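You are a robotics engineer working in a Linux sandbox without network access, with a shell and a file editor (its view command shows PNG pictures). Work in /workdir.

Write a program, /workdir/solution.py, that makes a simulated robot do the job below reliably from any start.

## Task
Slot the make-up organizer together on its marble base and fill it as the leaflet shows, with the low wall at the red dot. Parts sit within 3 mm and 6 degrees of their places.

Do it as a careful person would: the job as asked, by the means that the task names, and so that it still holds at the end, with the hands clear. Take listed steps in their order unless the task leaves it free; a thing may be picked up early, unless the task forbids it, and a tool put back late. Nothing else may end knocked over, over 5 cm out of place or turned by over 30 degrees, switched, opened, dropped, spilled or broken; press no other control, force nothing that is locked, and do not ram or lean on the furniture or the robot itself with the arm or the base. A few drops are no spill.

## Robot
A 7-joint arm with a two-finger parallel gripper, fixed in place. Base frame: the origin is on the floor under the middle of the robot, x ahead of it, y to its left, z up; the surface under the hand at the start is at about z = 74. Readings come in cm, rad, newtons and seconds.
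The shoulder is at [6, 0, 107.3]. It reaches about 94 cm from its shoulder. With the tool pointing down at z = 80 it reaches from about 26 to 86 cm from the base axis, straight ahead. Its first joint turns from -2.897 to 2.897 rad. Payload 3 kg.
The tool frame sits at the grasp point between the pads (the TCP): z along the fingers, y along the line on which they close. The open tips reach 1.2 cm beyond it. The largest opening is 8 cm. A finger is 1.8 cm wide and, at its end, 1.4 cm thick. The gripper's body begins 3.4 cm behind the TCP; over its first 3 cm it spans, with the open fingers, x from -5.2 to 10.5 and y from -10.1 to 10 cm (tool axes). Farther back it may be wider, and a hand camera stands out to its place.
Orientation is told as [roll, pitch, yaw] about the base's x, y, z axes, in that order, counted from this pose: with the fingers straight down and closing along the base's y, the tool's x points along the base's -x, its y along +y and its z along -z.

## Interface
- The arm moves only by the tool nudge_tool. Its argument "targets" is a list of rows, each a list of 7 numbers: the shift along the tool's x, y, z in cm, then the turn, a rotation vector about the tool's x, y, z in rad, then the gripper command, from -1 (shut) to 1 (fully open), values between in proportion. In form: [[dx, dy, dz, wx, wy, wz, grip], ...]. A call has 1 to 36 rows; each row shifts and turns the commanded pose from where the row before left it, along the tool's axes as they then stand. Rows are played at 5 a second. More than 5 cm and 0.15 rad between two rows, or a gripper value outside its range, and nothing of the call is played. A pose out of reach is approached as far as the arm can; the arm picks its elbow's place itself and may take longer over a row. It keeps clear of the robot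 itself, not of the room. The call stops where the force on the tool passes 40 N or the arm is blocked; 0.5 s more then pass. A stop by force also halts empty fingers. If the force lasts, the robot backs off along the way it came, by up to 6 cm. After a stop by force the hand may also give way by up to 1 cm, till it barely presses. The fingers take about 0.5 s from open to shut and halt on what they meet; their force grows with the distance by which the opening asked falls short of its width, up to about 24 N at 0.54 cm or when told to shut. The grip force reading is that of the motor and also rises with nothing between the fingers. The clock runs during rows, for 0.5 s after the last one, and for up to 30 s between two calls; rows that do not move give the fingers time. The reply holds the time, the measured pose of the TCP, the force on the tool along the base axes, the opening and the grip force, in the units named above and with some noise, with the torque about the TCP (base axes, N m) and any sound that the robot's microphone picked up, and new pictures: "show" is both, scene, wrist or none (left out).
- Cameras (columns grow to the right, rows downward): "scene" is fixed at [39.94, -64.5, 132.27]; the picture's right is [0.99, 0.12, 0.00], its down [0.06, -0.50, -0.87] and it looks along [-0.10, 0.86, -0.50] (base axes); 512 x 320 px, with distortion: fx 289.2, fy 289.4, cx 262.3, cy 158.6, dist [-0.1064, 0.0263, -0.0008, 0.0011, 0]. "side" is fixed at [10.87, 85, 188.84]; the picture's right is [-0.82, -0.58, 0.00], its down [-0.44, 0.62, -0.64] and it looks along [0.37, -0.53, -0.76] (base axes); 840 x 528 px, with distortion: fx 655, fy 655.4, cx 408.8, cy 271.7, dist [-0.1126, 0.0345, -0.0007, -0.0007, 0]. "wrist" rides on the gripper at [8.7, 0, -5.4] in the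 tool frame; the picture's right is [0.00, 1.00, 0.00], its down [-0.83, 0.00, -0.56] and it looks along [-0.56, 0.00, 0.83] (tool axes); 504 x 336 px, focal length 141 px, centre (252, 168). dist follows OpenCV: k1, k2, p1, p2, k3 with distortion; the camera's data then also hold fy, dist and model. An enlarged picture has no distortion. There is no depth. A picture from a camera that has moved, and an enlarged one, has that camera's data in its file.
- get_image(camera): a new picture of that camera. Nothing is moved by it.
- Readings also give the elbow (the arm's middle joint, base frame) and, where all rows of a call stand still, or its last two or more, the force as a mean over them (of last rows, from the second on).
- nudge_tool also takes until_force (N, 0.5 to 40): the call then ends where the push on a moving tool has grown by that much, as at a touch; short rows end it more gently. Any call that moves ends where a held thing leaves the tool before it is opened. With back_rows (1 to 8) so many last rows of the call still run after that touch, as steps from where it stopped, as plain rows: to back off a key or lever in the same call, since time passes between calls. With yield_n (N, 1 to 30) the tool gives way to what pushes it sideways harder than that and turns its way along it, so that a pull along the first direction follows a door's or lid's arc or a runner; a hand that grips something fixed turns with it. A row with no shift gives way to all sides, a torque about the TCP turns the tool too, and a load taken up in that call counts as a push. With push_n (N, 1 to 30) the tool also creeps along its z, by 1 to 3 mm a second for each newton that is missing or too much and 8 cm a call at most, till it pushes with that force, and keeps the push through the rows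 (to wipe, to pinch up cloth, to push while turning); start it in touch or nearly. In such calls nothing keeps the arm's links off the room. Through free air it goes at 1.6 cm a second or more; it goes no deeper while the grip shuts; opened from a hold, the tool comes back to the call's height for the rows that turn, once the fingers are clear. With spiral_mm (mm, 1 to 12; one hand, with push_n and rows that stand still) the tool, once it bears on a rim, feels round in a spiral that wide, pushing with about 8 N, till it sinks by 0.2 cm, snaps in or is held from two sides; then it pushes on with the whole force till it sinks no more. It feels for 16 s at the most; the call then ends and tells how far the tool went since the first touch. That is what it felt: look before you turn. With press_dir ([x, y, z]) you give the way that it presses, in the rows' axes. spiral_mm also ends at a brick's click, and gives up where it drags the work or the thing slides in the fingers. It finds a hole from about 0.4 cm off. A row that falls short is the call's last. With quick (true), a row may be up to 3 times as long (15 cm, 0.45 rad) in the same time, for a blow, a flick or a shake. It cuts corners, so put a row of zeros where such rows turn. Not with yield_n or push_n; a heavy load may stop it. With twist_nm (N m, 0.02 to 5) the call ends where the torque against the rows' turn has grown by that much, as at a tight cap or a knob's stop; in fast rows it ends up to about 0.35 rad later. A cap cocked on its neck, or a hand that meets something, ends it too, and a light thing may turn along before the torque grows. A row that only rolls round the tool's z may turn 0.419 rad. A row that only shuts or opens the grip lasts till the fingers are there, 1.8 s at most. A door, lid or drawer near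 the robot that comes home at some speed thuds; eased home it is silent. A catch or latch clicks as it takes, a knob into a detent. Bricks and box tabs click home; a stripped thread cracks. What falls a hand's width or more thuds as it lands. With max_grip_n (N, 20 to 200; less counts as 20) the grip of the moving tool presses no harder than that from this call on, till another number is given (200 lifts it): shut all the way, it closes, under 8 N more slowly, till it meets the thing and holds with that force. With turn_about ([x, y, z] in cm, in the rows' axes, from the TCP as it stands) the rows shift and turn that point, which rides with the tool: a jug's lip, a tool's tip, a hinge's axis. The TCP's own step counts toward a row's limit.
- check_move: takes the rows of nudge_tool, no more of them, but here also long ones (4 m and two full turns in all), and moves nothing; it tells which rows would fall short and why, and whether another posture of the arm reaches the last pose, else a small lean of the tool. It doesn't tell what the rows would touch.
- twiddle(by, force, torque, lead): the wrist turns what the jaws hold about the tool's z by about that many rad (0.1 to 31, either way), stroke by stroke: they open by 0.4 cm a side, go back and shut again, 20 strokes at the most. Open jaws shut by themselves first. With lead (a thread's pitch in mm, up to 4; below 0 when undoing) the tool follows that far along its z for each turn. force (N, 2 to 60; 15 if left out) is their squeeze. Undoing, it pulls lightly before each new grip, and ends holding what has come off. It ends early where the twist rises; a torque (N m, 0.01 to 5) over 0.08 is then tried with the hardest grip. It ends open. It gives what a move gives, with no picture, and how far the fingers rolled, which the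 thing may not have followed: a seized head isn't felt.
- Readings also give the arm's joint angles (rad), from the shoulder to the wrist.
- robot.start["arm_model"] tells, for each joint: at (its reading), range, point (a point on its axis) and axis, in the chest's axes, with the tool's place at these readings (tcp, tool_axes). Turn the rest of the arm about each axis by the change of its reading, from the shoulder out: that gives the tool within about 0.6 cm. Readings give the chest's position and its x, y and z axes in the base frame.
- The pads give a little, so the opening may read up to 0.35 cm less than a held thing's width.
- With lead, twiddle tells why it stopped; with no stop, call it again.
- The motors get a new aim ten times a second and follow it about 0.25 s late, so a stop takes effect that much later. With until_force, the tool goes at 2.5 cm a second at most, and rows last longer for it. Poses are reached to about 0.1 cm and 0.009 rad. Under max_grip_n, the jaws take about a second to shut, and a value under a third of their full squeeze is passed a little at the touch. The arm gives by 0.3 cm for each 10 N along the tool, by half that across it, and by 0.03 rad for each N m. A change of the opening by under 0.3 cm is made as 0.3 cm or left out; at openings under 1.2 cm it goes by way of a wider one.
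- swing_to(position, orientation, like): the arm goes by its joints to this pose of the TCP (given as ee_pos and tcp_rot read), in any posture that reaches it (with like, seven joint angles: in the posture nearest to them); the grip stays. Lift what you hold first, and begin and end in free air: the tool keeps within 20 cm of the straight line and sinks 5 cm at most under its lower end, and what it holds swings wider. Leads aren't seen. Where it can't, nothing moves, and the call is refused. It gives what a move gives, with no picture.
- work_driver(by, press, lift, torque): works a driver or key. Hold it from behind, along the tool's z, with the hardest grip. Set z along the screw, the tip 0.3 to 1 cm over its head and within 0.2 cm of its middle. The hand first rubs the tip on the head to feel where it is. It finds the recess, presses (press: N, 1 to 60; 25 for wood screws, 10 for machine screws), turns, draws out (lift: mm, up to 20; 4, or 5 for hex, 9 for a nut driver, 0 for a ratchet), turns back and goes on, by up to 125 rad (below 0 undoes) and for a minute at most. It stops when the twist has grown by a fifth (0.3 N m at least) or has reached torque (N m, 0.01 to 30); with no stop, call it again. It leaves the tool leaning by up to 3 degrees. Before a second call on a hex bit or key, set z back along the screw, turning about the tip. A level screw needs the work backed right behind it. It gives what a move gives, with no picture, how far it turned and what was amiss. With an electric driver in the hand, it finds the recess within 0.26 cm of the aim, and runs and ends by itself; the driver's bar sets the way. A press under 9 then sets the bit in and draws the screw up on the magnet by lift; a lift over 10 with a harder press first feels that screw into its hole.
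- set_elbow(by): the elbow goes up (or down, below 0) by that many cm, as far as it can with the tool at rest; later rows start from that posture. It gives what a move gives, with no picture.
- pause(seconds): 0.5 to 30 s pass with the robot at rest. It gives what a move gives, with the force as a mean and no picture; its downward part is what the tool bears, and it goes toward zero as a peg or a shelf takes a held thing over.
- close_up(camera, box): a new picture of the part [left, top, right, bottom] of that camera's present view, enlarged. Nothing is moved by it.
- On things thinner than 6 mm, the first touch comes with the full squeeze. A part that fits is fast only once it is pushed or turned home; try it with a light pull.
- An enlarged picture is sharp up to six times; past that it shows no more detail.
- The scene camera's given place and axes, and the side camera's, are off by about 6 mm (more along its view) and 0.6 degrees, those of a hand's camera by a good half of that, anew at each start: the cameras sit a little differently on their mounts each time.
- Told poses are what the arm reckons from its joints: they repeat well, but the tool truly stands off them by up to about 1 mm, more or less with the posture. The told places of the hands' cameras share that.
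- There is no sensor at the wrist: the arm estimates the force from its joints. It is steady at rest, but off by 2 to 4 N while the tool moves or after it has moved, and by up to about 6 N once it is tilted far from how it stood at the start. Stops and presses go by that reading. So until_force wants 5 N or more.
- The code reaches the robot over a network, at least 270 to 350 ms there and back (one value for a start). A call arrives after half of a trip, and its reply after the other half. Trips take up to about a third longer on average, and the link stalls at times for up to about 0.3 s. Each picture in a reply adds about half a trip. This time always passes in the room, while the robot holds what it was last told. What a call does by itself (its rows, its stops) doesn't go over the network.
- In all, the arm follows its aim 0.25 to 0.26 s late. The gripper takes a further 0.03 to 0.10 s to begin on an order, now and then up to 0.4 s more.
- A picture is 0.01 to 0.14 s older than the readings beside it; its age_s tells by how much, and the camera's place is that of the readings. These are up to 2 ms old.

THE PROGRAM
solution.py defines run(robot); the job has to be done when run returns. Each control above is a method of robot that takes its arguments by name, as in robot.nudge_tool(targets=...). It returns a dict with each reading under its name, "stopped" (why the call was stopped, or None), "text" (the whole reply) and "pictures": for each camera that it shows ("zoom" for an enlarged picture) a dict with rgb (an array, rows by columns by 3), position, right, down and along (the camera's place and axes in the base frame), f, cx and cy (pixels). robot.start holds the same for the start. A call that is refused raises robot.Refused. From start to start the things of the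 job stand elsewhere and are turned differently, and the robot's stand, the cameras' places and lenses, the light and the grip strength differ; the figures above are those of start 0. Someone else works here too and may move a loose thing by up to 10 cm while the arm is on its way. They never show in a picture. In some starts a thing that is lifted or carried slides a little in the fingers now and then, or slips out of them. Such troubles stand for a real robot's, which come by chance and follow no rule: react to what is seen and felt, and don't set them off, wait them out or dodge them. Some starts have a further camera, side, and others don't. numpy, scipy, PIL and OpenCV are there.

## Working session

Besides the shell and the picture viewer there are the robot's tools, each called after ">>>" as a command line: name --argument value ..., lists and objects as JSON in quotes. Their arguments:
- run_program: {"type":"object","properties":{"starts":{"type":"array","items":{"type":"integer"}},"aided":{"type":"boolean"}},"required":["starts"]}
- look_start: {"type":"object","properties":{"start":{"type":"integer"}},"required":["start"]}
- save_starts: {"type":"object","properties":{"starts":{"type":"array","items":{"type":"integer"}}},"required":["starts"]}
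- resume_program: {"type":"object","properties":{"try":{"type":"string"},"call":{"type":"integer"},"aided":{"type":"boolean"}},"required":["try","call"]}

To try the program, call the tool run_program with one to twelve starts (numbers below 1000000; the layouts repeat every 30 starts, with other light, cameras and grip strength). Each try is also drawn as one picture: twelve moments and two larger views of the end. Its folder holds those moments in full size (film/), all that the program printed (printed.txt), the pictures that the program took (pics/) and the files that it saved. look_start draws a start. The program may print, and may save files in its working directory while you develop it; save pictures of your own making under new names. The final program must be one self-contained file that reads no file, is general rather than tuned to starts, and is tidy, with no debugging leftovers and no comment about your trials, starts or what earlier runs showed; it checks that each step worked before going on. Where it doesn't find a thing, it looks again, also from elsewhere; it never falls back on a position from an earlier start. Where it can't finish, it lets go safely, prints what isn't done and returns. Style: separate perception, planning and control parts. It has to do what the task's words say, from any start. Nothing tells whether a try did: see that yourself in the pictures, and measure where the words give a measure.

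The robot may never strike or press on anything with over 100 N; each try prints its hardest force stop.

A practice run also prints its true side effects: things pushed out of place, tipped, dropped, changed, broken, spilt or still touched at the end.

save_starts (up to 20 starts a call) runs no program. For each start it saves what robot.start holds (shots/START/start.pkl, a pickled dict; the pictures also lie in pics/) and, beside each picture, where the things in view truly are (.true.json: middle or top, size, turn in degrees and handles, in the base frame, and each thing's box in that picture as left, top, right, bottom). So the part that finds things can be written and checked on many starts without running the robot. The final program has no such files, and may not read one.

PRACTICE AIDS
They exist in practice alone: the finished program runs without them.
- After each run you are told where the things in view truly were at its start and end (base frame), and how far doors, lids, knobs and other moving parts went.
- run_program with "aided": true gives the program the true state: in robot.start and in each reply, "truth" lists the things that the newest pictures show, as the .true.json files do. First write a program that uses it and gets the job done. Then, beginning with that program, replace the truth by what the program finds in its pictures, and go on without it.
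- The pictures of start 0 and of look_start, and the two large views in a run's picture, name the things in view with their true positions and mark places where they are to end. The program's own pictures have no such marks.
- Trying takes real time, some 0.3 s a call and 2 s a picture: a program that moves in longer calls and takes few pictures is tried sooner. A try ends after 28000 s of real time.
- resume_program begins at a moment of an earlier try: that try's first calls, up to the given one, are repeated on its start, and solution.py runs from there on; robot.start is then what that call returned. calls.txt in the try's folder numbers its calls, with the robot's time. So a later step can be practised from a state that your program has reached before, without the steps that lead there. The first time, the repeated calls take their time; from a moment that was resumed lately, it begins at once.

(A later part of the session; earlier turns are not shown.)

```bash
cd /workdir/dev; cat p00_head.py p10_geometry.py p20_shapes.py p25_kit.py
```

```text
import contextlib
import itertools
import math
from dataclasses import dataclass, replace

import cv2
import numpy as np
from scipy import ndimage
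from scipy.linalg import block_diag
from scipy.spatial.transform import Rotation
# ======================================================================================
# Geometry helpers (poses are 4x4 matrices; lengths in cm, angles in rad)
# ======================================================================================

X, Y, Z = np.eye(3)
TOOL_DOWN = np.diag([-1.0, 1.0, -1.0])


def turn(vector):
    return cv2.Rodrigues(np.asarray(vector, float))[0]


def turn_vector(matrix):
    return Rotation.from_matrix(matrix).as_rotvec()


def pose(position=(0, 0, 0), rotation=np.eye(3)):
    result = np.eye(4)
    result[:3, :3], result[:3, 3] = rotation, position
    return result


def inverse(T):
    return pose(-T[:3, :3].T @ T[:3, 3], T[:3, :3].T)


def apply(T, points):
    return np.asarray(points, float) @ T[:3, :3].T + T[:3, 3]


def shifted(T, offset):
    return pose(T[:3, 3] + offset, T[:3, :3])


def twisted(T, twist):
    """The pose shifted and turned about its own origin, along the outer axes."""
    return pose(T[:3, 3] + twist[:3], turn(twist[3:]) @ T[:3, :3])


def twist_between(A, B):
    return np.r_[B[:3, 3] - A[:3, 3], turn_vector(B[:3, :3] @ A[:3, :3].T)]


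def gap_between(A, B):
    twist = twist_between(A, B)
    return np.linalg.norm(twist[:3]), np.linalg.norm(twist[3:])


def unit(vectors):
    vectors = np.asarray(vectors, float)
    return vectors / np.maximum(np.linalg.norm(vectors, axis=-1, keepdims=True), 1e-9)


def box_corners(low, high):
    return np.array(list(itertools.product(*zip(low, high))), float)


def times(matrices, vectors):
    return (matrices @ np.asarray(vectors)[..., None])[..., 0]


def poses_between(A, B, step, angle=0.1):
    """Evenly spaced poses on the straight way from A to B, without A."""
    twist = twist_between(A, B)
    count = max(1, math.ceil(max(np.divide(gap_between(A, B), (step, angle))) - 1e-6))
    return [twisted(A, twist * k / count) for k in range(1, count + 1)]


def tilt_of(T):
    """How far a pose's z axis is from upright."""
    return math.acos(np.clip(T[2, 2], -1, 1))
# ======================================================================================
# Models of the parts and of the hand
# ======================================================================================

class Boxes:
    """A set of oriented boxes: centres, axes (as columns) and half sizes."""

    def __init__(self, centres=(), axes=(), halves=()):
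        self.centres = np.reshape(centres, (-1, 3))
        self.axes = np.reshape(axes, (-1, 3, 3))
        self.halves = np.reshape(halves, (-1, 3))

    @classmethod
    def spanning(cls, low, high):
        return cls(np.add(low, high) / 2, np.eye(3), np.abs(np.subtract(high, low)) / 2)

    def __add__(self, other):
        return Boxes(np.r_[self.centres, other.centres], np.r_[self.axes, other.axes],
                     np.r_[self.halves, other.halves])

    def __len__(self):
        return len(self.centres)

    def at(self, T):
        return Boxes(apply(T, self.centres), T[:3, :3] @ self.axes, self.halves)

    def grown(self, margin):
        return Boxes(self.centres, self.axes, np.maximum(self.halves + margin, 0.02))

    def only(self, chosen):
        return Boxes(self.centres[chosen], self.axes[chosen], self.halves[chosen])

    @property
    def extents(self):
        """The half sizes along the outer axes."""
        return times(np.abs(self.axes), self.halves)

    @property
    def tops(self):
        return self.centres[:, 2] + self.extents[:, 2]

    def local(self, points):
        """The coordinates of points in each box, as an array by axis, box and point."""
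        lines = self.axes.transpose(2, 0, 1)
        return lines @ np.reshape(points, (-1, 3)).T - (lines * self.centres).sum(2)[..., None]

    def distance(self, points):
        """The signed distance of each point from the nearest box."""
        outside = np.abs(self.local(points)) - self.halves.T[..., None]
        each = np.sqrt((np.maximum(outside, 0) ** 2).sum(0)) + np.minimum(outside.max(0), 0)
        return each.min(0, initial=np.inf).reshape(np.shape(points)[:-1])

    def hide(self, points, eye):
        """Which of the points can't be seen from the eye."""
        if not len(self) or not len(points):
            return np.zeros(len(points), bool)
        low, high = np.minimum(points.min(0), eye), np.maximum(points.max(0), eye)
        near = self.only((np.abs(self.centres - (low + high) / 2)
                          < self.extents + (high - low) / 2).all(1))
        start, halves = near.local(eye), near.halves.T[..., None]
        pace = 1 / (near.local(points) - start + 1e-11)
        middle, spread = -start * pace, halves * np.abs(pace)
        enter, leave = (middle - spread).max(0), (middle + spread).min(0)
        return ((enter < leave) & (enter < 1) & (leave > 0)).any(0)

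    def gap(self, other, limit=3.0):
        """The least gap between the two sets (negative where they overlap), up to a limit."""
        if not len(self) or not len(other):
            return limit
        offsets = other.centres - self.centres[:, None]
        i, j = np.nonzero((np.abs(offsets) - self.extents[:, None] - other.extents < limit).all(-1))
        if not len(i):
            return limit
        mine, theirs = np.swapaxes(self.axes[i], 1, 2), np.swapaxes(other.axes[j], 1, 2)
        crossed = np.cross(mine[:, :, None], theirs[:, None]).reshape(-1, 9, 3)
        lines = np.concatenate([mine, theirs, unit(crossed)], 1)
        gaps = np.abs(times(lines, offsets[i, j]))
        gaps -= times(np.abs(lines @ self.axes[i]), self.halves[i])
        gaps -= times(np.abs(lines @ other.axes[j]), other.halves[j])
        gaps[np.linalg.norm(lines, axis=2) < 0.5] = -np.inf
        return min(limit, gaps.max(1).min())

    def along(self, poses):
        """The boxes at all of these poses."""
        poses = np.asarray(poses)[:, None]
        return Boxes(times(poses[..., :3, :3], self.centres) + poses[..., :3, 3],
                     poses[..., :3, :3] @ self.axes, np.tile(self.halves, (len(poses), 1)))

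    def corners(self):
        signs = box_corners([-1] * 3, [1] * 3)
        offsets = np.einsum("bij,bkj->bki", self.axes, signs * self.halves[:, None])
        return (self.centres[:, None] + offsets).reshape(-1, 3)


class Shape:
    """A rigid thing as points along its edges, coloured points on its skin, and boxes."""

    def __init__(self, size, spacing=0.3):
        self.size, self.spacing = np.array(size, float), spacing
        self.boxes, self.core = Boxes(), Boxes()  # the core hides the shape's own far edges
        self.edges = np.zeros((0, 4, 3))  # point, tangent and the normals of both faces
        self.sharp = np.zeros(0, bool)  # others show only where they are the outline
        self.fillets = np.zeros(0)  # the radii by which the edges are rounded
        self.skin = np.zeros((0, 2, 3))  # point, and normal times area
        self.colours = []

    def edge(self, a, b, face, other_face, sharp=True, fillet=0.0):
        length = np.linalg.norm(b - a)
        count = max(3 if sharp and length > 0.45 else 1, round(length / self.spacing))
        points = a + (b - a) * (np.arange(count)[:, None] + 0.5) / count
        rows = [[point, unit(b - a), face, other_face] for point in points]
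        self.edges = np.r_[self.edges, rows]
        self.sharp = np.r_[self.sharp, [sharp] * count]
        self.fillets = np.r_[self.fillets, [fillet] * count]

    def keep(self, chosen):
        self.edges, self.sharp, self.fillets = (
            values[chosen] for values in (self.edges, self.sharp, self.fillets))

    def join(self, other, T):
        """Takes in the edges and boxes of another shape that stands at T."""
        edges = other.edges @ T[:3, :3].T
        edges[:, 0] += T[:3, 3]
        self.edges, self.sharp = np.r_[self.edges, edges], np.r_[self.sharp, other.sharp]
        self.fillets = np.r_[self.fillets, other.fillets]
        self.boxes, self.core = self.boxes + other.boxes.at(T), self.core + other.core.at(T)

    def fill(self, boxes):
        self.boxes += boxes
        self.core += boxes.grown(-np.minimum(0.24, boxes.halves / 4))

    def mark(self, outline, z, frame=np.eye(4), facing=1):
        """A closed line on a flat face, such as the rim of a hole."""
        points = apply(frame, np.c_[outline, np.full(len(outline), z)])
        for a, b in zip(points, np.roll(points, -1, 0)):
            self.edge(a, b, frame[:3, 2] * facing, frame[:3, 2] * facing)

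    def funnel(self, outline, z, chamfer):
        """The chamfered mouth of a hole in a top face."""
        inner = np.c_[outline, np.full(len(outline), z - chamfer)]
        outer = np.c_[outline * (1 + chamfer / outline.max()), np.full(len(outline), z)]
        for k in range(len(outline)):
            inward = unit(np.cross(Z, inner[k] - inner[k - 1]))
            self.edge(outer[k - 1], outer[k], Z, unit(inward + Z))
            self.edge(inner[k - 1], inner[k], unit(inward + Z), inward)

    def prism(self, outline, low, high, fillet=0.0, frame=np.eye(4), top_outline=None):
        """The edges of an anticlockwise outline, drawn out along z."""
        rings = [np.c_[ring, np.full(len(ring), z)] for ring, z in
                 ((outline, low), (outline if top_outline is None else top_outline, high))]
        sides = unit(np.cross(np.roll(rings[0], -1, 0) - rings[0], rings[1] - rings[0]))
        R = frame[:3, :3]
        for i, side in enumerate(sides):
            for ring, cap in zip(rings, (-Z, Z)):
                a, b = apply(frame, ring[[i, (i + 1) % len(ring)]])
                self.edge(a, b, R @ side, R @ cap, top_outline is None, fillet)
            a, b = apply(frame, [rings[0][i], rings[1][i]])
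            self.edge(a, b, R @ side, R @ sides[i - 1], sharp=side @ sides[i - 1] < 0.8)

    def block(self, low, high, colour, frame=np.eye(4), grain=0.7):
        """A box with a skin; colour is a name, or a function of the point on the skin."""
        low, high = np.array(low, float), np.array(high, float)
        self.fill(Boxes.spanning(low, high).at(frame))
        counts = np.maximum(np.round((high - low) / grain), 1).astype(int)
        ticks = [a + (b - a) * (np.arange(n) + 0.5) / n for a, b, n in zip(low, high, counts)]
        cell = (high - low) / counts
        for axis, (level, sign) in itertools.product(range(3), ((low, -1), (high, 1))):
            grid = [[level[axis]] if k == axis else ticks[k] for k in range(3)]
            points = apply(frame, list(itertools.product(*grid)))
            normal = frame[:3, axis] * sign * cell.prod() / cell[axis]
            self.skin = np.r_[self.skin, [[point, normal] for point in points]]
            self.colours += [colour(point) if callable(colour) else colour for point in points]


def rectangle(a, b, x=0.0, y=0.0):
    return np.array([[a, b], [-a, b], [-a, -b], [a, -b]]) + [x, y]


def circle(radius, x=0.0, y=0.0, count=24):
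    angles = np.arange(count) * math.tau / count
    return radius * np.c_[np.cos(angles), np.sin(angles)] + [x, y]


def rounded(a, b, radius):
    angles = np.linspace(0, math.pi / 2, 4)
    return np.concatenate([
        corner + radius * np.c_[np.cos(angles + k * math.pi / 2), np.sin(angles + k * math.pi / 2)]
        for k, corner in enumerate(rectangle(a - radius, b - radius))])


PITCH = 5.5  # from groove to groove and from slot to slot
GROOVE_DEPTH = 0.8
BASE_HEIGHT = 1.8
MAT_HEIGHT = 0.8
WALL = 0.5
LIPSTICK_HOLE = 3.0
BRUSH_HOLE = 4.0
SLOPE = 1.4 / PITCH  # of the pink walls' tops
UPRIGHT = pose(rotation=turn(X * math.pi / 2))  # stands an outline up in the x-z plane


def base_shape():
    """The origin is in the middle of the top; the red dot lies towards -x."""
    shape = Shape([16, 22, BASE_HEIGHT], 0.5)
    shape.prism(rounded(8, 11, 1.0), -BASE_HEIGHT, 0, 0.05)
    shape.keep(shape.edges[:, 0, 2] > -0.1)
    shape.sharp[:] = False
    for x in (-PITCH, 0, PITCH):
        shape.mark(rectangle(0.3, 9.77, x), -0.12)
    shape.mark(circle(0.49, -6.95, count=12), 0)
    shape.fill(Boxes.spanning([-8, -11, -BASE_HEIGHT], [8, 11, 0]))
    return shape


# What is fixed to the table, from the middle of the base's top as it is first found.
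FURNITURE = {
    "mat": ((-14.7, -39, -2.6), (16.5, 38.9, -1.8)),
    "rack": ((-13.05, 15.3, -1.8), (15.2, 36.7, -0.7)),
    "stand": ((11.85, -35, -1.8), (15.15, -25, 1.2)),
    "table": ((-40.6, -65, -7), (39.9, 66, -2.6)),
    "room wall": ((39.9, -170, -7), (50, 170, 120)),
}
RACK_SLOTS = [np.array([-11.5 + 4.2 * k, 26, -1.5]) for k in range(7)]


def furniture_shape():
    shape = Shape([0, 0, 0], 1.0)
    for name in ("mat", "rack", "stand"):
        low, high = np.array(FURNITURE[name])
        shape.mark(rectangle(*(high - low)[:2] / 2, *(high + low)[:2] / 2), high[2])
    return shape


def leaflet_shape():
    """A sheet that leans back towards +x on a foot; the origin is under its lower edge."""
    shape = Shape([15, 42, 26], 0.8)
    sheet = pose(Z * 0.5, turn(-Y * math.radians(60)))
    for lines in (rectangle(14.85, 21, 14.85), rectangle(14.05, 20.2, 14.85)):
        shape.mark(lines, 0, sheet)
    for a, b in (([9.5, -20], [9.5, 20]), ([18.3, -20], [18.3, 20]), ([1, 0], [26, 0])):
        shape.edge(*apply(sheet, [a + [0], b + [0]]), sheet[:3, 2], sheet[:3, 2])
    shape.fill(Boxes.spanning([0, -21, -0.8], [29.7, 21, 0]).at(sheet))
    shape.fill(Boxes.spanning([0, -21, 0], [15, 21, 0.5]))
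    return shape


def white_wall_shape(height):
    shape = Shape([19.4, WALL, height], 0.25)
    top, floor = height / 2, height / 2 - (height - GROOVE_DEPTH) / 2
    slots = np.array([1.5, 0.5, -0.5, -1.5]) * PITCH
    outline = [(-9.7, -top), (9.7, -top), (9.7, top)]
    for x in slots:
        outline += [(x + 0.5, top), (x + 0.3, top - 0.3), (x + 0.3, floor),
                    (x - 0.3, floor), (x - 0.3, top - 0.3), (x - 0.5, top)]
    shape.prism(np.array(outline + [(-9.7, top)]), -WALL / 2, WALL / 2, 0.04, UPRIGHT)
    shape.block(-shape.size / 2, shape.size / 2, "white", grain=1.0)
    shape.core = Boxes.spanning([-9.6, -0.2, 0.1 - top], [9.6, 0.2, floor - 0.1])
    for left, right in zip(np.r_[slots, -10], np.r_[10, slots]):
        shape.core += Boxes.spanning([left + 0.4, -0.2, floor - 0.1], [right - 0.4, 0.2, top - 0.2])
    return shape


def pink_wall_shape():
    """The tall end lies towards +x."""
    shape = Shape([14, WALL, 6.2], 0.25)
    outline = [(-7, -3.1)]
    for x in (-PITCH, 0, PITCH):
        roof = -3.1 + (4.4 + x * SLOPE) / 2
        outline += [(x - 0.3, -3.1), (x - 0.3, roof), (x + 0.3, roof), (x + 0.3, -3.1)]
    outline += [(7, -3.1), (7, 1.3 + 7 * SLOPE), (-7, 1.3 - 7 * SLOPE)]
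    shape.prism(np.array(outline), -WALL / 2, WALL / 2, 0.04, UPRIGHT)
    ridge = pose([0, 0, 1.3], turn(-Y * math.atan(SLOPE)))
    shape.block([-7.2, -WALL / 2, -2.0], [6.8, WALL / 2, 0], "pink", ridge)
    shape.block([-7, -WALL / 2, -3.1], [0, WALL / 2, -1.6], "pink")
    shape.block([0, -WALL / 2, -3.1], [7, WALL / 2, 0.2], "pink")
    return shape


def holder_shape(height, wood, hole):
    shape = Shape([4.8, 4.8, height])
    shape.prism(rounded(2.4, 2.4, 0.46), -height / 2, height / 2, 0.15)
    shape.funnel(hole, height / 2, 0.14)

    def colour(point):
        in_hole = point[2] > height / 2 - 0.01 and np.abs(point[:2]).max() < hole.max() - 0.14
        return "hole" if in_hole else wood

    shape.block(-shape.size / 2, shape.size / 2, colour)
    return shape


def bottle_shape():
    shape = Shape([4.8, 4.8, 11.2])
    shape.prism(rounded(2.4, 2.4, 0.47), -5.6, 2.8, 0.4)
    shape.prism(circle(1.18), 2.8, 5.43)
    shape.mark(circle(1.01), 5.6)
    for k in range(4):
        shape.mark(rectangle(1.8, 1.5, 0, 0.5), 2.4,
                   pose(rotation=turn(Z * k * math.pi / 2)) @ UPRIGHT)

    def colour(point):
        on_label = abs(point[2] - 0.5) < 1.5 and np.abs(point[:2]).min() < 1.8
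        return "white" if on_label else "peach"

    shape.block([-2.4, -2.4, -5.6], [2.4, 2.4, 2.8], colour)
    shape.block([-1.1, -1.1, 2.8], [1.1, 1.1, 5.6], "black")
    return shape


def lipstick_shape(colour):
    shape = Shape([2, 2, 7.4], 0.25)
    shape.prism(rounded(1, 1, 0.25), -3.7, 3.66, 0.2)
    seam = np.c_[rectangle(1, 1), [-0.9] * 4]
    for a, b in zip(seam, np.roll(seam, -1, 0)):
        face = unit((a + b) * [1, 1, 0])
        shape.edge(a, b, face, face)
    shape.block(-shape.size / 2, shape.size / 2,
                lambda point: "gold" if point[2] < -0.9 else colour, grain=0.5)
    return shape


def brush_shape(colour, head_radius):
    shape = Shape([1.2, 1.2, 15], 0.4)
    shape.prism(circle(0.58), -7.5, 2.0)
    shape.prism(circle(0.63), 2.0, 4.0)
    shape.prism(circle(0.6), 4.0, 6.4, top_outline=circle(head_radius))
    shape.prism(circle(head_radius), 6.4, 7.5, top_outline=circle(head_radius * 0.55))
    shape.block([-0.5, -0.5, -7.5], [0.5, 0.5, 2.0], colour, grain=0.5)
    shape.fill(Boxes.spanning([-0.6, -0.6, 2.0], [0.6, 0.6, 4.8]))
    head = np.array([0.9 * head_radius] * 2)
    shape.fill(Boxes.spanning([*-head, 4.8], [*head, 7.5]))
    return shape


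def finger_shape(opening):
    """The lines of the fingers that show sharply in the wrist camera."""
    shape = Shape([1.8, opening + 2.9, 1.8], 0.06)
    for side, line in itertools.product((1, -1), (((0.985, -0.45), (0.985, 0.8)),
                                                  ((1.465, -0.45), (1.465, 0.8)),
                                                  ((0.4, 1.1), (1.3, 1.1)))):
        shape.edge(*(np.array([0.9, side * (opening / 2 + y), z]) for y, z in line), X, X)
    return shape


def finger_boxes(opening):
    """The pads, shanks and roots of both fingers, in the tool's frame."""
    boxes = Boxes()
    for side in (1, -1):
        for width, inner, outer, back, front in ((0.9, 0, 1.45, -0.6, 1.2),
                                                 (1.0, 1.0, 2.0, -1.4, -0.6),
                                                 (1.05, 1.0, 2.55, -3.4, -1.4)):
            boxes += Boxes.spanning([-width, side * (opening / 2 + inner), back],
                                    [width, side * (opening / 2 + outer), front])
    return boxes


HAND_BODY = (Boxes.spanning([-2.0, -10.1, -6.0], [2.0, 10.1, -3.4])
             + Boxes.spanning([-3.0, -10.3, -11.3], [3.0, 10.3, -6.0])
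             + Boxes.spanning([-5.3, -1.7, -8.4], [-2.0, 1.7, -4.7])
             + Boxes.spanning([-3.4, -9.0, -15.6], [3.4, 4.5, -11.3])
             + Boxes.spanning([-1.5, 4.5, -13.0], [1.5, 10.3, -11.3]))
HAND_CAMERA = (Boxes([9.25, 0, -6.85], turn(-Y * 0.593), [1.35, 1.35, 1.35])
               + Boxes([5.6, 0, -8.9], turn(-Y * 0.4), [3.0, 0.5, 0.5]))


def hand_boxes(opening):
    return finger_boxes(opening) + HAND_BODY + HAND_CAMERA
# ======================================================================================
# The kit: sorts of parts, ways to hold them, and the leaflet's steps
# ======================================================================================

@dataclass
class Grasp:
    tool: np.ndarray  # the tool's pose in the part's frame
    width: float
    cost: float = 0.0
    held: bool = False  # whether it is the grasp that the hand has now


class Kind:
    """A sort of part. Each spot to hold it by is a closing axis, a pad centre, a width, a cost."""

    def __init__(self, name, shape, turns, spots, sunk=0.0):
        self.name, self.shape, self.height = name, shape, shape.size[2]
        self.sunk = sunk  # how deep it may stand in the furniture
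        self.flat, self.round = shape.size[1] == WALL, turns > 4
        self.hollow = "hole" in shape.colours
        self.symmetries = np.array([pose(rotation=turn(Z * math.tau * k / turns))
                                    for k in range(turns)])
        self.lying = pose(Z * shape.size[1] / 2, turn(X * math.pi / 2))
        self.skin = Skin(shape)
        self.stances = [turn(X * math.pi / 2 * k) for k in (0, 1, 3 if self.flat else 2)]
        self.grasps = []
        for (axis, pad, width, cost), roll in itertools.product(spots, range(48)):
            ahead = turn(axis * roll * math.tau / 48) @ (X if axis[2] else -Z)
            tool = pose(pad - 0.3 * ahead, np.c_[np.cross(axis, ahead), axis, ahead])
            if (HAND_BODY + HAND_CAMERA).at(tool).gap(shape.boxes) > 0.35:
                self.grasps.append(Grasp(tool, width, cost))


def white_wall(name, height):
    spots = [(Y, np.array([x, 0, height / 2 - depth]), WALL, 0.12 * abs(x) + cost)
             for x in (0, 4.2, -4.2, 5.5, -5.5, 6.8, -6.8, 8.3, -8.3)
             for depth, cost in ((1.0, 0), (0.5, 0.5))]
    return Kind(name, white_wall_shape(height), 2, spots, GROOVE_DEPTH)


def pink_wall():
    spots = [(axis, np.array([x, 0, 1.3 + x * SLOPE - 1.1]), WALL, 0.15 * abs(x - 1))
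             for axis in (Y, -Y) for x in (-2.75, 2.2, 2.75)]
    return Kind("pink wall", pink_wall_shape(), 1, spots, GROOVE_DEPTH)


def block(name, shape, levels):
    """A square part; levels are the heights of the pads over its middle, with their costs."""
    half = shape.size[0] / 2
    sideways = [(0, 0)] + [(sign * max(half - 0.9, 0.6), 0.8) for sign in (1, -1)]
    return Kind(name, shape, 4, [(Y, np.array([x, 0, z]), 2 * half, cost + extra)
                                 for z, cost in levels for x, extra in sideways])


def lipstick(colour):
    return block(f"{colour} lipstick", lipstick_shape(colour), [(2.6, 0), (1.6, 0.2), (0, 1), (-2.6, 2)])


def brush(colour, head_radius):
    spots = [(Y, np.array([x, 0, z]), 1.2, cost + 1.5 * abs(x))
             for z, cost in ((3.0, 0), (1.0, 0.3), (-1.0, 1)) for x in (0, 0.6, -0.6)]
    kind = Kind(f"{colour} brush", brush_shape(colour, head_radius), 24, spots, 3.0)
    slope = (head_radius - 0.58) / 13.9
    kind.lying = pose(Z * (0.58 + 7.5 * slope), turn(X * (math.pi / 2 - slope)))
    head = kind.shape.boxes.only([-1]).grown(0.2)
    for grasp in kind.grasps:  # the head should not hide the tip from the wrist camera
        grasp.cost += 4 * head.hide(-7 * Z[None], apply(grasp.tool, HAND_CAMERA.centres[0] + 1.4 * Z))[0]
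    return kind


@dataclass(eq=False)
class Step:
    kind: Kind
    seat: np.ndarray  # the part's pose in the base's frame
    depth: float  # how far the part goes down from where it first engages
    host: "Step" = None  # the step of the holder that it goes into


def leaflet_steps():
    """The steps in the leaflet's order. Seen from the red dot, +y is to the left."""
    def step(kind, x, y, foot, depth, yaw=0.0):
        return Step(kind, pose([x, y, foot + kind.height / 2], turn(Z * yaw)), depth)

    def filling(kind, host, depth):
        return Step(kind, shifted(host.seat, Z * ((host.kind.height + kind.height) / 2 - depth)),
                    depth, host)

    pink = pink_wall()
    dark = block("dark holder", holder_shape(7.4, "dark", circle(0.66, count=16)),
                 [(2.9, 0), (3.3, 0.5), (1.8, 0.1), (0.5, 0.5), (-2.4, 1)])
    pale = block("pale holder", holder_shape(5.4, "pale", rectangle(1.06, 1.06)),
                 [(2.0, 0), (2.4, 0.6), (1.0, 0.1), (-1.4, 1)])
    bottle = block("bottle", bottle_shape(), [(2.3, 0), (1.0, 0.3), (-1.0, 0.6), (-2.8, 1.5), (-4.3, 3)])
    bottle.grasps += Kind("cap", bottle.shape, 4, [(Y, Z * 4.3, 2.4, 0.6)]).grasps
    whites = [step(white_wall(name, height), x, 0, -GROOVE_DEPTH, GROOVE_DEPTH, math.pi / 2)
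              for name, height, x in (("tall wall", 6.6, PITCH), ("medium wall", 5.2, 0),
                                      ("low wall", 3.8, -PITCH))]
    pinks = [step(pink, 0, y * PITCH, 0, 5.8) for y in (-1.5, -0.5, 0.5, 1.5)]
    back = [step(kind, PITCH / 2, y, 0, 5.8) for kind, y in ((dark, PITCH), (dark, -PITCH), (bottle, 0))]
    front = [step(pale, -PITCH / 2, y, 0, 4.4) for y in (PITCH, -PITCH, 0)]
    lipsticks = [filling(lipstick(colour), front[k], LIPSTICK_HOLE)
                 for colour, k in (("red", 0), ("orange", 2), ("purple", 1))]
    brushes = [filling(brush("teal", 1.4), back[0], BRUSH_HOLE),
               filling(brush("yellow", 1.1), back[1], BRUSH_HOLE)]
    return whites + pinks + back + front + lipsticks + brushes


class Part:
    def __init__(self, kind, T):
        self.kind, self.pose = kind, T
        self.step = None  # the step that it serves, once it is in the organizer
        self.handy = False  # whether it has been stood on a free spot
        self.vouched = False  # whether a close look has set a doubt about it right
        self.troubles = 0

    @property
    def boxes(self):
        return self.kind.shape.boxes.at(self.pose)


class Scene:
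    """What is known of the table: the base, the things that stay, and the parts."""

    def __init__(self, table):
        self.table = table
        self.base_shape, self.base = base_shape(), None
        self.fixtures = {"table": Boxes.spanning([20, -150, table - 5], [150, 150, table])}
        self.parts = []
        self.slots = []  # for each slot of the rack, the pose of its floor and its length

    def furnish(self, T):
        self.table = T[2, 3] - BASE_HEIGHT - MAT_HEIGHT
        self.fixtures.update({name: Boxes.spanning(*corners).at(T)
                              for name, corners in FURNITURE.items()})

    def obstacles(self, *without):
        boxes = sum(self.fixtures.values(), Boxes())
        if self.base is not None:
            boxes += self.base_shape.boxes.at(self.base)
        return boxes + self.others(*without)

    def others(self, *without):
        return sum((part.boxes for part in self.parts if part not in without), Boxes())

    def floor(self, points):
        """The height of the table or the mat under each point."""
        level = np.asarray(points) * [1, 1, 0] + Z * (self.table + MAT_HEIGHT / 2)
        return self.table + MAT_HEIGHT * (self.fixtures["mat"].distance(level) < 0)

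    def region(self, centre=None, radius=np.inf):
        """The corners of the space over the table in which loose parts may be."""
        corners = self.fixtures["table"].corners()
        low, high = corners.min(0) + 1, corners.max(0) - 1
        if centre is not None:
            low, high = np.maximum(low, centre - radius), np.minimum(high, centre + radius)
        return np.r_[low[:2], self.table + 0.8], np.r_[high[:2], self.table + 13]

    def loose(self):
        return [part for part in self.parts if part.step is None]

    def seated(self, step):
        return next((part for part in self.parts if part.step is step), None)

    def assembly(self):
        """The base and what is seated on it, as one shape in the base's frame."""
        shape = base_shape()
        for part in self.parts:
            if part.step:
                shape.join(part.kind.shape, part.step.seat)
        return shape

    def seat(self, step):
        return self.base @ step.seat

    def in_place(self, kind, T, step):
        seat = self.seat(step)
        if kind.round:  # a brush leans in its hole, and its height shows poorly
            return np.abs(T - seat)[:3, 3].max() < 0.9 and tilt_of(T) < 0.11
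        shift, angle = gap_between(seat, nearest_turn(kind, T, seat))
        return shift < 0.3 and angle < 0.021 if kind.flat else shift < 0.5 and angle < 0.12

    def locked(self, part):
        """Whether parts that were put in later keep this one from coming out."""
        later = [other for other in self.parts[self.parts.index(part) + 1:] if other.step]
        if part.step and part.kind.flat:
            return any(not other.kind.flat or other.boxes.gap(part.boxes) < 0 for other in later)
        return bool(part.step) and any(other.step.host is part.step for other in later)

    def record(self, part, step):
        """Notes a part as seated; the parts are listed in the order in which they went in."""
        self.parts.remove(part)
        self.parts.append(part)
        part.step, part.pose = step, nearest_turn(part.kind, self.seat(step), part.pose)

    def take_stock(self, steps):
        """Counts loose parts as seated that turn out to be in a place of their kind."""
        for step, part in itertools.product(steps, self.loose()):
            if (part.kind is step.kind and not self.seated(step)
                    and self.in_place(part.kind, part.pose, step)):
                self.record(part, step)


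def nearest_turn(kind, T, other):
    """The pose of a part that looks the same as T and is turned most like the other one."""
    return max((T @ symmetry for symmetry in kind.symmetries),
               key=lambda turned: (turned[:3, :3] * other[:3, :3]).sum())
```

```bash
cd /workdir/dev; cat p30_vision.py p35_scene.py p40_find.py
```

```text
# ======================================================================================
# Perception: pictures, and fitting a model's edges to them
# ======================================================================================

class Camera:
    """A camera's told place, on the tool or in the room, and how far it truly sits off that."""

    def __init__(self, name, picture, carrier=np.eye(4)):
        self.name, self.size = name, np.array(picture["rgb"].shape[1::-1])
        self.f, self.centre = picture["f"], np.array([picture["cx"], picture["cy"]])
        self.barrel = picture.get("dist", (0, 0))[:2]
        self.told_mount = inverse(carrier) @ self.told_pose(picture)
        self.error = np.eye(4)
        self.cast = np.zeros(3)  # the tint that it gives to white

    @staticmethod
    def told_pose(picture):
        u, _, v = np.linalg.svd(np.c_[picture["right"], picture["down"], picture["along"]])
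        return pose(picture["position"], u @ v)

    @property
    def mount(self):
        return self.told_mount @ self.error

    def box(self, points, rows=np.inf):
        """The part of the picture, down to some row, that shows these points of its carrier."""
        local = apply(inverse(self.mount), points)
        flat = local[:, :2] / np.maximum(local[:, 2:], 0.5)
        squared = np.minimum((flat ** 2).sum(1, keepdims=True), 3)
        bent = flat * (1 + self.barrel[0] * squared + self.barrel[1] * squared ** 2)
        pixels, limit = bent * self.f + self.centre, np.minimum(self.size, [np.inf, rows])
        low = np.clip(pixels.min(0) - 3, 0, limit - 30)
        high = np.clip(pixels.max(0) + 3, low + 30, limit)
        return np.round(np.r_[low, high]).astype(int).tolist()


class View:
    """One enlarged picture, with the boxes of the robot that may hide things in it."""

    def __init__(self, picture, camera, robot):
        self.rgb, self.camera, self.robot = picture["rgb"], camera, robot
        self.f, self.centre = picture["f"], np.array([picture["cx"], picture["cy"]]) - 0.5
        self.told = camera.told_pose(picture)
        self.likeness, self._tensors = None, {}

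    @property
    def pose(self):
        return self.told @ self.camera.error

    @property
    def eye(self):
        return self.pose[:3, 3]

    def project(self, points):
        """Pixels and depths of points."""
        T = self.pose
        local = (points - T[:3, 3]) @ T[:3, :3]
        depth = np.maximum(local[..., 2], 0.1)
        return local[..., :2] / depth[..., None] * self.f + self.centre, depth

    def contains(self, pixels, margin=2):
        limit = np.array(self.rgb.shape[1::-1]) - 1 - margin
        return ((pixels > margin) & (pixels < limit)).all(-1)

    def tensor(self, blur):
        """Products of the colour gradients, and the size that mere grain gives them."""
        if blur not in self._tensors:
            smooth = cv2.GaussianBlur(self.rgb.astype("f4"), (0, 0), blur)
            red, green, blue = np.moveaxis(smooth, 2, 0)
            mixed = np.dstack([(red + green + blue) / 3, 1.5 * (red - green), green - blue])
            dx = cv2.Sobel(mixed, cv2.CV_32F, 1, 0, ksize=3)
            dy = cv2.Sobel(mixed, cv2.CV_32F, 0, 1, ksize=3)
            products = np.dstack([(dx * dx).sum(2), (dx * dy).sum(2), (dy * dy).sum(2)])
            light = (cv2.GaussianBlur(mixed[..., 0], (0, 0), 3 * blur) + 25) ** 2
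            grain = np.median(((products[..., 0] + products[..., 2]) / light)[::4, ::4])
            self._tensors[blur] = (cv2.GaussianBlur(products, (0, 0), 0.6),
                                   light * np.float32(grain + 4e-4 / blur))
        return self._tensors[blur]


def sample(image, pixels):
    pixels = pixels.astype("f4")
    return cv2.remap(image, pixels[..., 0], pixels[..., 1], cv2.INTER_LINEAR)


def visible_edges(shape, T, view, cover):
    """The model's edge points that show in the view, with their tangents."""
    local_eye = apply(inverse(T), view.eye)
    rays = unit(local_eye - shape.edges[:, 0])
    facing = np.einsum("nk,nfk->nf", rays, shape.edges[:, 2:]) > 0.01
    outline = facing[:, 0] != facing[:, 1]
    shown = np.where(shape.sharp, facing.any(1), outline)
    points, tangents, face, other_face = np.moveaxis(shape.edges[shown], 1, 0)
    inward = -(face + other_face) / (1 + (face * other_face).sum(1, keepdims=True))
    grazing = unit(np.cross(tangents, rays[shown]))
    grazing *= -np.sign((grazing * inward).sum(1, keepdims=True))
    outward = np.where(outline[shown, None], grazing, -unit(inward))
    points = points + shape.fillets[shown, None] * (inward + outward)
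    shown = ~shape.core.hide(points, local_eye)
    points, tangents = apply(T, points[shown]), tangents[shown] @ T[:3, :3].T
    shown = view.contains(view.project(points)[0], 4)
    points, tangents = points[shown], tangents[shown]
    shown = ~cover.hide(points, view.eye)
    return points[shown], tangents[shown]


class EdgeMatch:
    """Pairs a model's edge points with the nearest strong edges of a picture."""

    def __init__(self, shape, T, view, cover, reach):
        self.points, tangents = visible_edges(shape, T, view, cover)
        self.count = len(self.points)
        if not self.count:
            return
        pixels, depth = view.project(self.points)
        along = unit(view.project(self.points + 0.01 * tangents)[0] - pixels)
        normal = along[:, ::-1] * [1, -1]
        self.scale = view.f / depth
        span = np.maximum(reach * self.scale, 2.0)
        steps = np.linspace(-1, 1, 25)
        blur = 0.7 if np.median(span) < 10 else 1.4 if np.median(span) < 24 else 2.8
        probes = pixels[:, None] + normal[:, None] * (span[:, None] * steps)[..., None]
        products, grain = view.tensor(blur)
        xx, xy, yy = np.moveaxis(sample(products, probes), 2, 0) / sample(grain, pixels[:, None])
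        nx, ny = normal.T[..., None]
        across = nx * nx * xx + 2 * nx * ny * xy + ny * ny * yy
        strength = np.sqrt(np.maximum(3 * across - 2 * (xx + yy), 0))
        peak = (strength[:, 1:-1] >= strength[:, :-2]) & (strength[:, 1:-1] > strength[:, 2:])
        merit = peak * strength[:, 1:-1] ** 0.7 * np.exp(-steps[1:-1] ** 2)
        best, rows = merit.argmax(1) + 1, np.arange(self.count)
        before, top, after = (strength[rows, best + k] for k in (-1, 0, 1))
        bend = np.minimum(before - 2 * top + after, -1e-6)
        between = np.clip(0.5 * (before - after) / bend, -0.5, 0.5)
        self.offset = (steps[best] + between * (steps[1] - steps[0])) * span
        self.weight = (merit.max(1) > 0) * np.clip((top - 1.5) / 4, 0, 1)
        self.spread = 0.5 + np.maximum(0.02, 0.3 * reach) * self.scale
        lateral = np.c_[normal, -(normal * (pixels - view.centre)).sum(1) / view.f]
        self.gradient = lateral @ view.pose[:3, :3].T * self.scale[:, None]

    def rows(self, origin):
        """How the offsets change with a twist about this origin."""
        return np.c_[self.gradient, np.cross(self.points - origin, self.gradient)]

    def hits(self):
        return self.weight * np.exp(-0.5 * (self.offset / (0.6 + 0.05 * self.scale)) ** 2)


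def robust_step(rows, matches, information, pull):
    """The step that best meets the edges found and a Gaussian expectation."""
    offset, weight, spread = (np.concatenate([getattr(match, name) for match in matches])
                              for name in ("offset", "weight", "spread"))
    step = np.zeros(rows.shape[1])
    for _ in range(4):
        miss = (offset - rows @ step) / spread
        weighted = rows.T * (0.3 * weight / spread ** 2 / (1 + miss ** 2))
        step = np.linalg.solve(weighted @ rows + information, weighted @ offset + pull)
    return step


def expectation(sigmas, axes=np.eye(3)):
    """The information matrix of a pose known to these sigmas along and about the axes."""
    both = np.kron(np.eye(2), axes)
    return both @ np.diag(np.asarray(sigmas, float) ** -2.0) @ both.T


def edge_matches(shape, T, views, cover, reach):
    matches = [EdgeMatch(shape, T, view, cover + view.robot, reach) for view in views]
    return [match for match in matches if match.count]


def edge_hits(shape, T, views, cover, reach=0.12):
    """For each edge point in sight, how surely the pictures have an edge right there."""
    matches = edge_matches(shape, T, views, cover, reach)
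    return np.concatenate([match.hits() for match in matches] + [[]])


def fit_edges(shape, T, views, information, reaches, cover, expected=None):
    """Refines a pose, looking for edges within ever shorter reaches."""
    expected = T if expected is None else expected
    for reach in reaches:
        matches = edge_matches(shape, T, views, cover, reach)
        if sum(match.count for match in matches) < 8:
            break
        rows = np.concatenate([match.rows(T[:3, 3]) for match in matches])
        pull = information @ twist_between(T, expected)
        T = twisted(T, robust_step(rows, matches, information, pull))
    return T
def plan_view(view, z, low, high, cell):
    """The picture laid flat on a level: rows run along x, columns along y."""
    xs, ys = (np.arange(a, b, cell) for a, b in zip(low, high))
    grid = np.stack(np.meshgrid(xs, ys, [z], indexing="ij"), -1)[:, :, 0]
    pixels = view.project(grid)[0]
    return sample(view.rgb, pixels).astype("f4"), view.contains(pixels), grid


def spot_base(view, table, cell=0.3):
    """The likeliest pose of the base: a bright slab with three dark grooves and a red dot."""
    flat, seen, grid = plan_view(view, table + MAT_HEIGHT + BASE_HEIGHT,
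                                 view.eye[:2] - 50, view.eye[:2] + 50, cell)
    light = np.log(flat.mean(2) + 15)
    light[~seen] = np.median(light[seen])
    detail = cv2.GaussianBlur(light, (0, 0), 1.0) - cv2.GaussianBlur(light, (0, 0), 6.0)
    redness = cv2.GaussianBlur(np.log((flat[..., 0] + 15) / (flat[..., 1] + 15)), (0, 0), 1.0)
    ticks = np.arange(-50, 51) * cell
    offsets = np.stack(np.meshgrid(ticks, ticks, [0], indexing="ij"), -1)[:, :, 0]
    found = []
    for yaw in np.arange(0, math.pi, math.pi / 45):
        R = turn(Z * yaw)
        x, y, _ = np.moveaxis(np.abs(offsets @ R), 2, 0)
        groove = (y < 9.8) & (np.minimum(x, np.abs(x - PITCH)) < 0.3)
        drawing = ((x < 8) & (y < 11)) - 1.5 * groove.astype("f4")
        drawing = cv2.GaussianBlur(drawing, (0, 0), 1.0) - cv2.GaussianBlur(drawing, (0, 0), 6.0)
        scores = cv2.matchTemplate(detail, drawing.astype("f4"), cv2.TM_CCORR_NORMED)
        row, column = np.add(np.unravel_index(scores.argmax(), scores.shape), 50)
        ends = [np.round([row, column] - sign * 6.95 / cell * R[:2, 0]).astype(int)
                for sign in (1, -1)]
        if redness[tuple(ends[1])] > redness[tuple(ends[0])]:
            R = turn(Z * (yaw + math.pi))
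        found.append((scores.max(), pose(grid[row, column], R)))
    return max(found, key=lambda item: item[0])[1]


def calibrate_wrist(camera, base, T, views, fingers, finger_views, reaches):
    """Finds the camera's true place on the hand together with the base's pose."""
    information = np.zeros((12, 12))
    information[:6, :6] = expectation([0.25, 0.25, 0.4] + [0.005] * 3)
    information[6:, 6:] = expectation([3, 3, 0.3, 0.002, 0.002, 0.2])
    expected = T
    for reach in reaches:
        rows, matches = [], []
        for view in views + finger_views:
            on_base = view in views
            tool = view.told @ inverse(camera.told_mount)
            match = (EdgeMatch(base, T, view, view.robot, reach) if on_base else
                     EdgeMatch(fingers, tool, view, Boxes(), reach))
            if match.count:
                of_camera = -match.rows(view.eye) @ np.kron(np.eye(2), view.pose[:3, :3])
                rows.append(np.c_[of_camera, match.rows(T[:3, 3]) * on_base])
                matches.append(match)
        pull = information @ np.r_[-twist_between(np.eye(4), camera.error),
                                   twist_between(T, expected)]
        step = robust_step(np.concatenate(rows), matches, information, pull)
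        camera.error = camera.error @ twisted(np.eye(4), step[:6])
        T = twisted(T, step[6:])
    return T, float(np.concatenate([match.hits() for match in matches]).mean())
# ======================================================================================
# Perception: finding parts by their colours, wherever and however they lie
# ======================================================================================

# log(red / green) and log(green / blue) against the marble, and log brightness
PALETTE = {
    "white": (0, 0, 5.0), "mat": (-0.15, -0.18, 4.5), "black": (0.05, 0.03, 3.6),
    "hole": (0.2, 0.26, 3.5), "pale": (0.15, 0.24, 4.7), "dark": (0.25, 0.18, 4.15),
    "peach": (0.2, 0.18, 4.8), "pink": (0.29, 0.02, 4.7), "red": (1.05, -0.22, 4.2),
    "orange": (0.58, 0.45, 4.5), "purple": (0.42, -0.55, 4.3), "gold": (0.1, 0.6, 4.1),
    "yellow": (0.17, 0.9, 4.6), "teal": (-0.8, -0.05, 4.4),
}
COLOURS = list(PALETTE)
WOODS = ("pale", "dark", "peach")  # these look alike
PLAIN = ("white", "hole", "gold")  # these are no help in spotting a part


def tints(rgb):
    """The coordinates of pixels in which the palette is given."""
    red, green, blue = np.moveaxis(np.log(np.asarray(rgb, "f4") + 8), -1, 0)
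    return np.stack([red - green, green - blue, (red + green + blue) / 3], -1)


def likeness(view):
    """For each colour of the palette, how well each pixel suits it: 1 for the best one."""
    if view.likeness is None:
        values = tints(cv2.GaussianBlur(view.rgb, (0, 0), 1.0)) - view.camera.cast.astype("f4")
        scores = []
        for *chroma, light in PALETTE.values():
            depth, hue = math.hypot(*chroma), math.atan2(chroma[1], chroma[0])
            sigmas = np.array([0.035 + 0.22 * depth, 0.035 + 0.07 * depth, 0.45])
            offsets = cv2.transform(values - np.float32([*chroma, light]),
                                    turn(-Z * hue) / sigmas[:, None])
            scores.append(-2 * np.log1p(cv2.transform(offsets ** 2, np.full((1, 3), 0.2)))
                          - 0.3 * math.log(sigmas.prod()))
        scores = np.array(scores, "f4")
        view.likeness = (255 * np.exp(scores - np.maximum(scores.max(0), -1.5))).astype("u1")
    return view.likeness


def suits(view, rays, colours):
    """How well what lies along rays (by axis first) suits these colours, and whether it shows."""
    x, y, depth = np.tensordot(view.pose[:3, :3].T.astype("f4"), rays, 1)
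    scale = np.float32(view.f) / np.maximum(depth, 0.1)
    column, row = (values * scale + np.float32(centre + 0.5)
                   for values, centre in zip((x, y), view.centre))
    height, width = view.rgb.shape[:2]
    inside = (column > 0) & (column < width) & (row > 0) & (row < height)
    pixels = (row.astype("i4") * width + column.astype("i4")) * inside
    return likeness(view).take(pixels + colours * height * width) / np.float32(255), inside


class Skin:
    """A sample of the coloured points of a shape."""

    def __init__(self, shape, count=260):
        chosen = np.random.default_rng(0).permutation(len(shape.skin))[:count]
        self.shape, self.points = shape, shape.skin[chosen, 0]
        self.normals = shape.skin[chosen, 1] * len(shape.skin) / len(chosen)
        self.colours = np.array([COLOURS.index(shape.colours[i]) for i in chosen])
        self.cues = {colour: self.spine(colour) for colour in dict.fromkeys(shape.colours)
                     if colour not in PLAIN}

    def spine(self, colour):
        """Points along the middle of what has this colour."""
        points = self.points[self.colours == COLOURS.index(colour)]
        low, high = points.min(0), points.max(0)
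        half = np.eye(3)[(high - low).argmax()] * ((high - low).max() / 2 - 1)
        count = 1 + int(half.max() / 0.9)
        return (low + high) / 2 + np.linspace(-half, half, count) * (count > 1)

    def areas(self, poses, views, hiding=None):
        """For each pose, the area that shows with the right colour, and all the area that shows."""
        rotations = poses[:, :3, :3].transpose(1, 0, 2)
        points = (rotations @ self.points.T + poses[:, :3, 3].T[..., None]).astype("f4")
        normals = (rotations @ self.normals.T).astype("f4")
        total = np.zeros((2, len(poses)))
        for view in views:
            rays = points - view.eye.astype("f4")[:, None, None]
            right, shown = suits(view, rays, self.colours)
            if hiding is not None:
                shown &= ~(hiding + view.robot).hide(points.reshape(3, -1).T, view.eye)
            area = np.maximum(-(rays * normals).sum(0), 0) / np.sqrt((rays ** 2).sum(0)) * shown
            total += (area * right).sum(1), area.sum(1)
        return total

    def merits(self, poses, views):
        right, shown = self.areas(poses, views)
        return right - 0.5 * shown

    def share(self, T, views, cover):
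        """The share of the visible skin that has the right colour, and that skin's area."""
        own = self.shape.boxes.grown(-0.15).at(T)
        right, shown = self.areas(T[None], views, cover + own)[:, 0]
        return right / max(shown, 1e-6), shown


def colour_blobs(colours, views, cover, low, high, radius, count):
    """Points in a region that have one of these colours from every side, the best first."""
    ticks = [np.arange(a, b, 1.0) for a, b in zip(low, high)]
    grid = np.stack(np.meshgrid(*ticks, indexing="ij"), -1)
    points = grid.reshape(-1, 3)
    values, seen = [], []
    for view in views:
        right, inside = suits(view, (points - view.eye).T.astype("f4"), np.unique(colours)[:, None])
        values.append(right.max(0))
        seen.append(inside)
    values, seen = np.array(values), np.array(seen)
    likely = np.flatnonzero(((values > 0.5) & seen).sum(0) >= 2)
    likely = likely[cover.distance(points[likely]) > 0.6 * (radius - 1)]
    for view, row in zip(views, seen):
        row[likely] &= ~(cover + view.robot).hide(points[likely], view.eye)
    scores = np.zeros(len(points))
    scores[likely] = ((values * seen).sum(0) / (seen.sum(0) + 0.5))[likely] ** 2
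    scores = scores.reshape(grid.shape[:3])
    scores = (ndimage.gaussian_filter(scores, 0.45 * radius)
              - 1.5 * ndimage.gaussian_filter(scores, radius + 1.5)).ravel()
    blobs = []
    while len(blobs) < count and scores.max() > 0.06:
        blobs.append(points[scores.argmax()])
        scores[np.linalg.norm(points - blobs[-1], axis=1) < radius + 2.5] = 0
    return blobs


def align_skin(skin, T, views, sigmas, rounds=6):
    """Moves a pose to where the skin best covers its colours, by a narrowing random search."""
    rng, sigmas = np.random.default_rng(1), np.array(sigmas, float)
    for _ in range(rounds):
        twists = rng.normal(size=(90, 6)) * sigmas
        poses = np.tile(T, (len(twists), 1, 1))
        poses[:, :3, :3] = Rotation.from_rotvec(twists[:, 3:]).as_matrix() @ T[:3, :3]
        poses[:, :3, 3] += twists[:, :3]
        elite = twists[np.argsort(-skin.merits(poses, views))[:12]]
        T = twisted(T, elite.mean(0))
        sigmas = 0.5 * sigmas + 0.5 * np.sqrt((elite ** 2).mean(0))
    return T


@dataclass
class Sighting:
    kind: Kind
    pose: np.ndarray
    colour: float  # the share of its skin that has the right colour
    edges: float  # the share of its edges that were found
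    evidence: float  # how much of the pictures it explains

    @property
    def convincing(self):
        return self.colour > 0.35 and self.edges > 0.36 and self.colour + self.edges > 1.1

    @property
    def possible(self):
        """Enough for a part that was there a moment ago, in whatever light."""
        return self.edges > 0.33 and (self.colour > 0.2 or self.kind.flat)


def rate(kind, T, views, cover):
    """How well the pictures bear out a pose."""
    colour, area = kind.skin.share(T, views, cover)
    hits = edge_hits(kind.shape, T, views, cover)
    evidence = 0.3 * area * (colour - 0.5) + kind.shape.spacing * (hits - 0.35).sum()
    return Sighting(kind, T, colour, hits.sum() / max(len(hits), 1), evidence / len(views))


def judge(kind, T, views, cover):
    """Rates a pose; a holder is turned over if its hole says so."""
    found = rate(kind, T, views, cover)
    if kind.hollow:
        over = rate(kind, T @ pose(rotation=turn(X * math.pi)), views, cover)
        if over.evidence > found.evidence + 0.6 * np.sign(T[2, 2] + 0.5):
            return over
    return found


def views_of(point, views, cover, count=5):
    """The sharpest views that show a point."""
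    chosen = [view for view in views if view.contains(view.project(point)[0], 6)
              and not (cover + view.robot).hide(point[None], view.eye)[0]]
    return sorted(chosen, key=lambda view: np.linalg.norm(view.eye - point) / view.f)[:count]


LEVEL = [0.7, 0.7, 0.05, 0.004, 0.004, 0.14]  # how unsure the pose of a part on the flat is
ANYHOW = [0.6, 0.6, 0.6, 0.14, 0.14, 0.14]


def sight(kind, T, views, cover):
    """Fits a part that is roughly at T: first as lying level there, then as lying anyhow."""
    found = []
    for sigmas in (LEVEL, ANYHOW):
        fitted = align_skin(kind.skin, T, views, sigmas) if found else T
        fitted = fit_edges(kind.shape, fitted, views, expectation(sigmas), [0.7, 0.5, 0.35], cover)
        fitted = fit_edges(kind.shape, fitted, views, expectation([0.4] * 3 + [0.1] * 3),
                           [0.35, 0.25, 0.15, 0.12], cover)
        found.append(judge(kind, fitted, views, cover))
        if found[0].edges > 0.62 or found[0].colour < 0.5:
            break
    return max(found, key=lambda sighting: sighting.evidence)


def sightings_at(point, cues, views, cover, floor):
    """The ways in which a part could lie at a point; a cue is a kind and its colour there."""
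    views = views_of(point, views, cover)
    if len(views) < 2:
        return []
    guesses = []
    for kind, colour in cues:
        for stance in kind.stances:
            turns = len(kind.symmetries) if abs(stance[2, 2]) > 0.5 else 1
            rotations = [turn(Z * yaw) @ stance for yaw in np.arange(0, math.tau / turns, 0.262)]
            poses = np.array([pose(point + offset - R @ spot, R) for R in rotations
                              for spot in kind.skin.cues[colour] for offset in (0 * X, X, -X, Y, -Y)])
            heights, lowest = poses[:, 2, 3], floor + np.abs(stance[2]) @ kind.shape.size / 2
            poses[:, 2, 3] = np.where(heights < lowest + 2.5, lowest, heights)
            T = align_skin(kind.skin, poses[kind.skin.merits(poses, views).argmax()], views, LEVEL)
            if kind.shape.boxes.at(T).gap(cover) > -1.5 - kind.sunk:
                guesses.append((kind.skin.merits(T[None], views)[0], kind, T))
    least = 0.6 * max([merit for merit, _, _ in guesses] + [0])
    return [sight(kind, T, views, cover) for merit, kind, T in guesses if merit > least]


def sight_again(part, views, cover, scene):
    """The ways in which a part could lie about where it is thought to be."""
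    colour, spine = next(iter(part.kind.skin.cues.items()))
    point = apply(part.pose, spine.mean(0))
    return sightings_at(point, [(part.kind, colour)], views, cover, scene.floor(point))


def find_parts(kinds, views, scene, low, high):
    """Looks in a region for as many parts of each kind as the list names."""
    families, found, wanted = {}, [], list(kinds)
    for kind in kinds:
        for colour in kind.skin.cues:
            families.setdefault("wood" if colour in WOODS else colour, []).append((kind, colour))
    sightings, cover = [], scene.obstacles()
    for name, members in families.items():
        cues = list(dict.fromkeys(members))
        for point in colour_blobs([COLOURS.index(colour) for _, colour in members], views, cover,
                                  low, high, 2.4 if name == "wood" else 1.0, len(members) + 5):
            sightings += sightings_at(point, cues, views, cover, scene.floor(point))
    for sighting in sorted(sightings, key=lambda sighting: -sighting.evidence):
        boxes = sighting.kind.shape.boxes.at(sighting.pose)
        slack = sighting.kind.sunk + 0.55
        if sighting.convincing and sighting.kind in wanted and -slack < boxes.gap(cover) < 0.6:
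            wanted.remove(sighting.kind)
            found.append(sighting)
            cover += boxes
        elif sighting.edges > .36 and boxes.gap(cover) > -slack:  #DEV
            LOG('  rejected', sighting.kind.name, sighting.pose[:3, 3], '%.2f %.2f gap %.2f' % (sighting.colour, sighting.edges, boxes.gap(cover)))  #DEV
    return found
```

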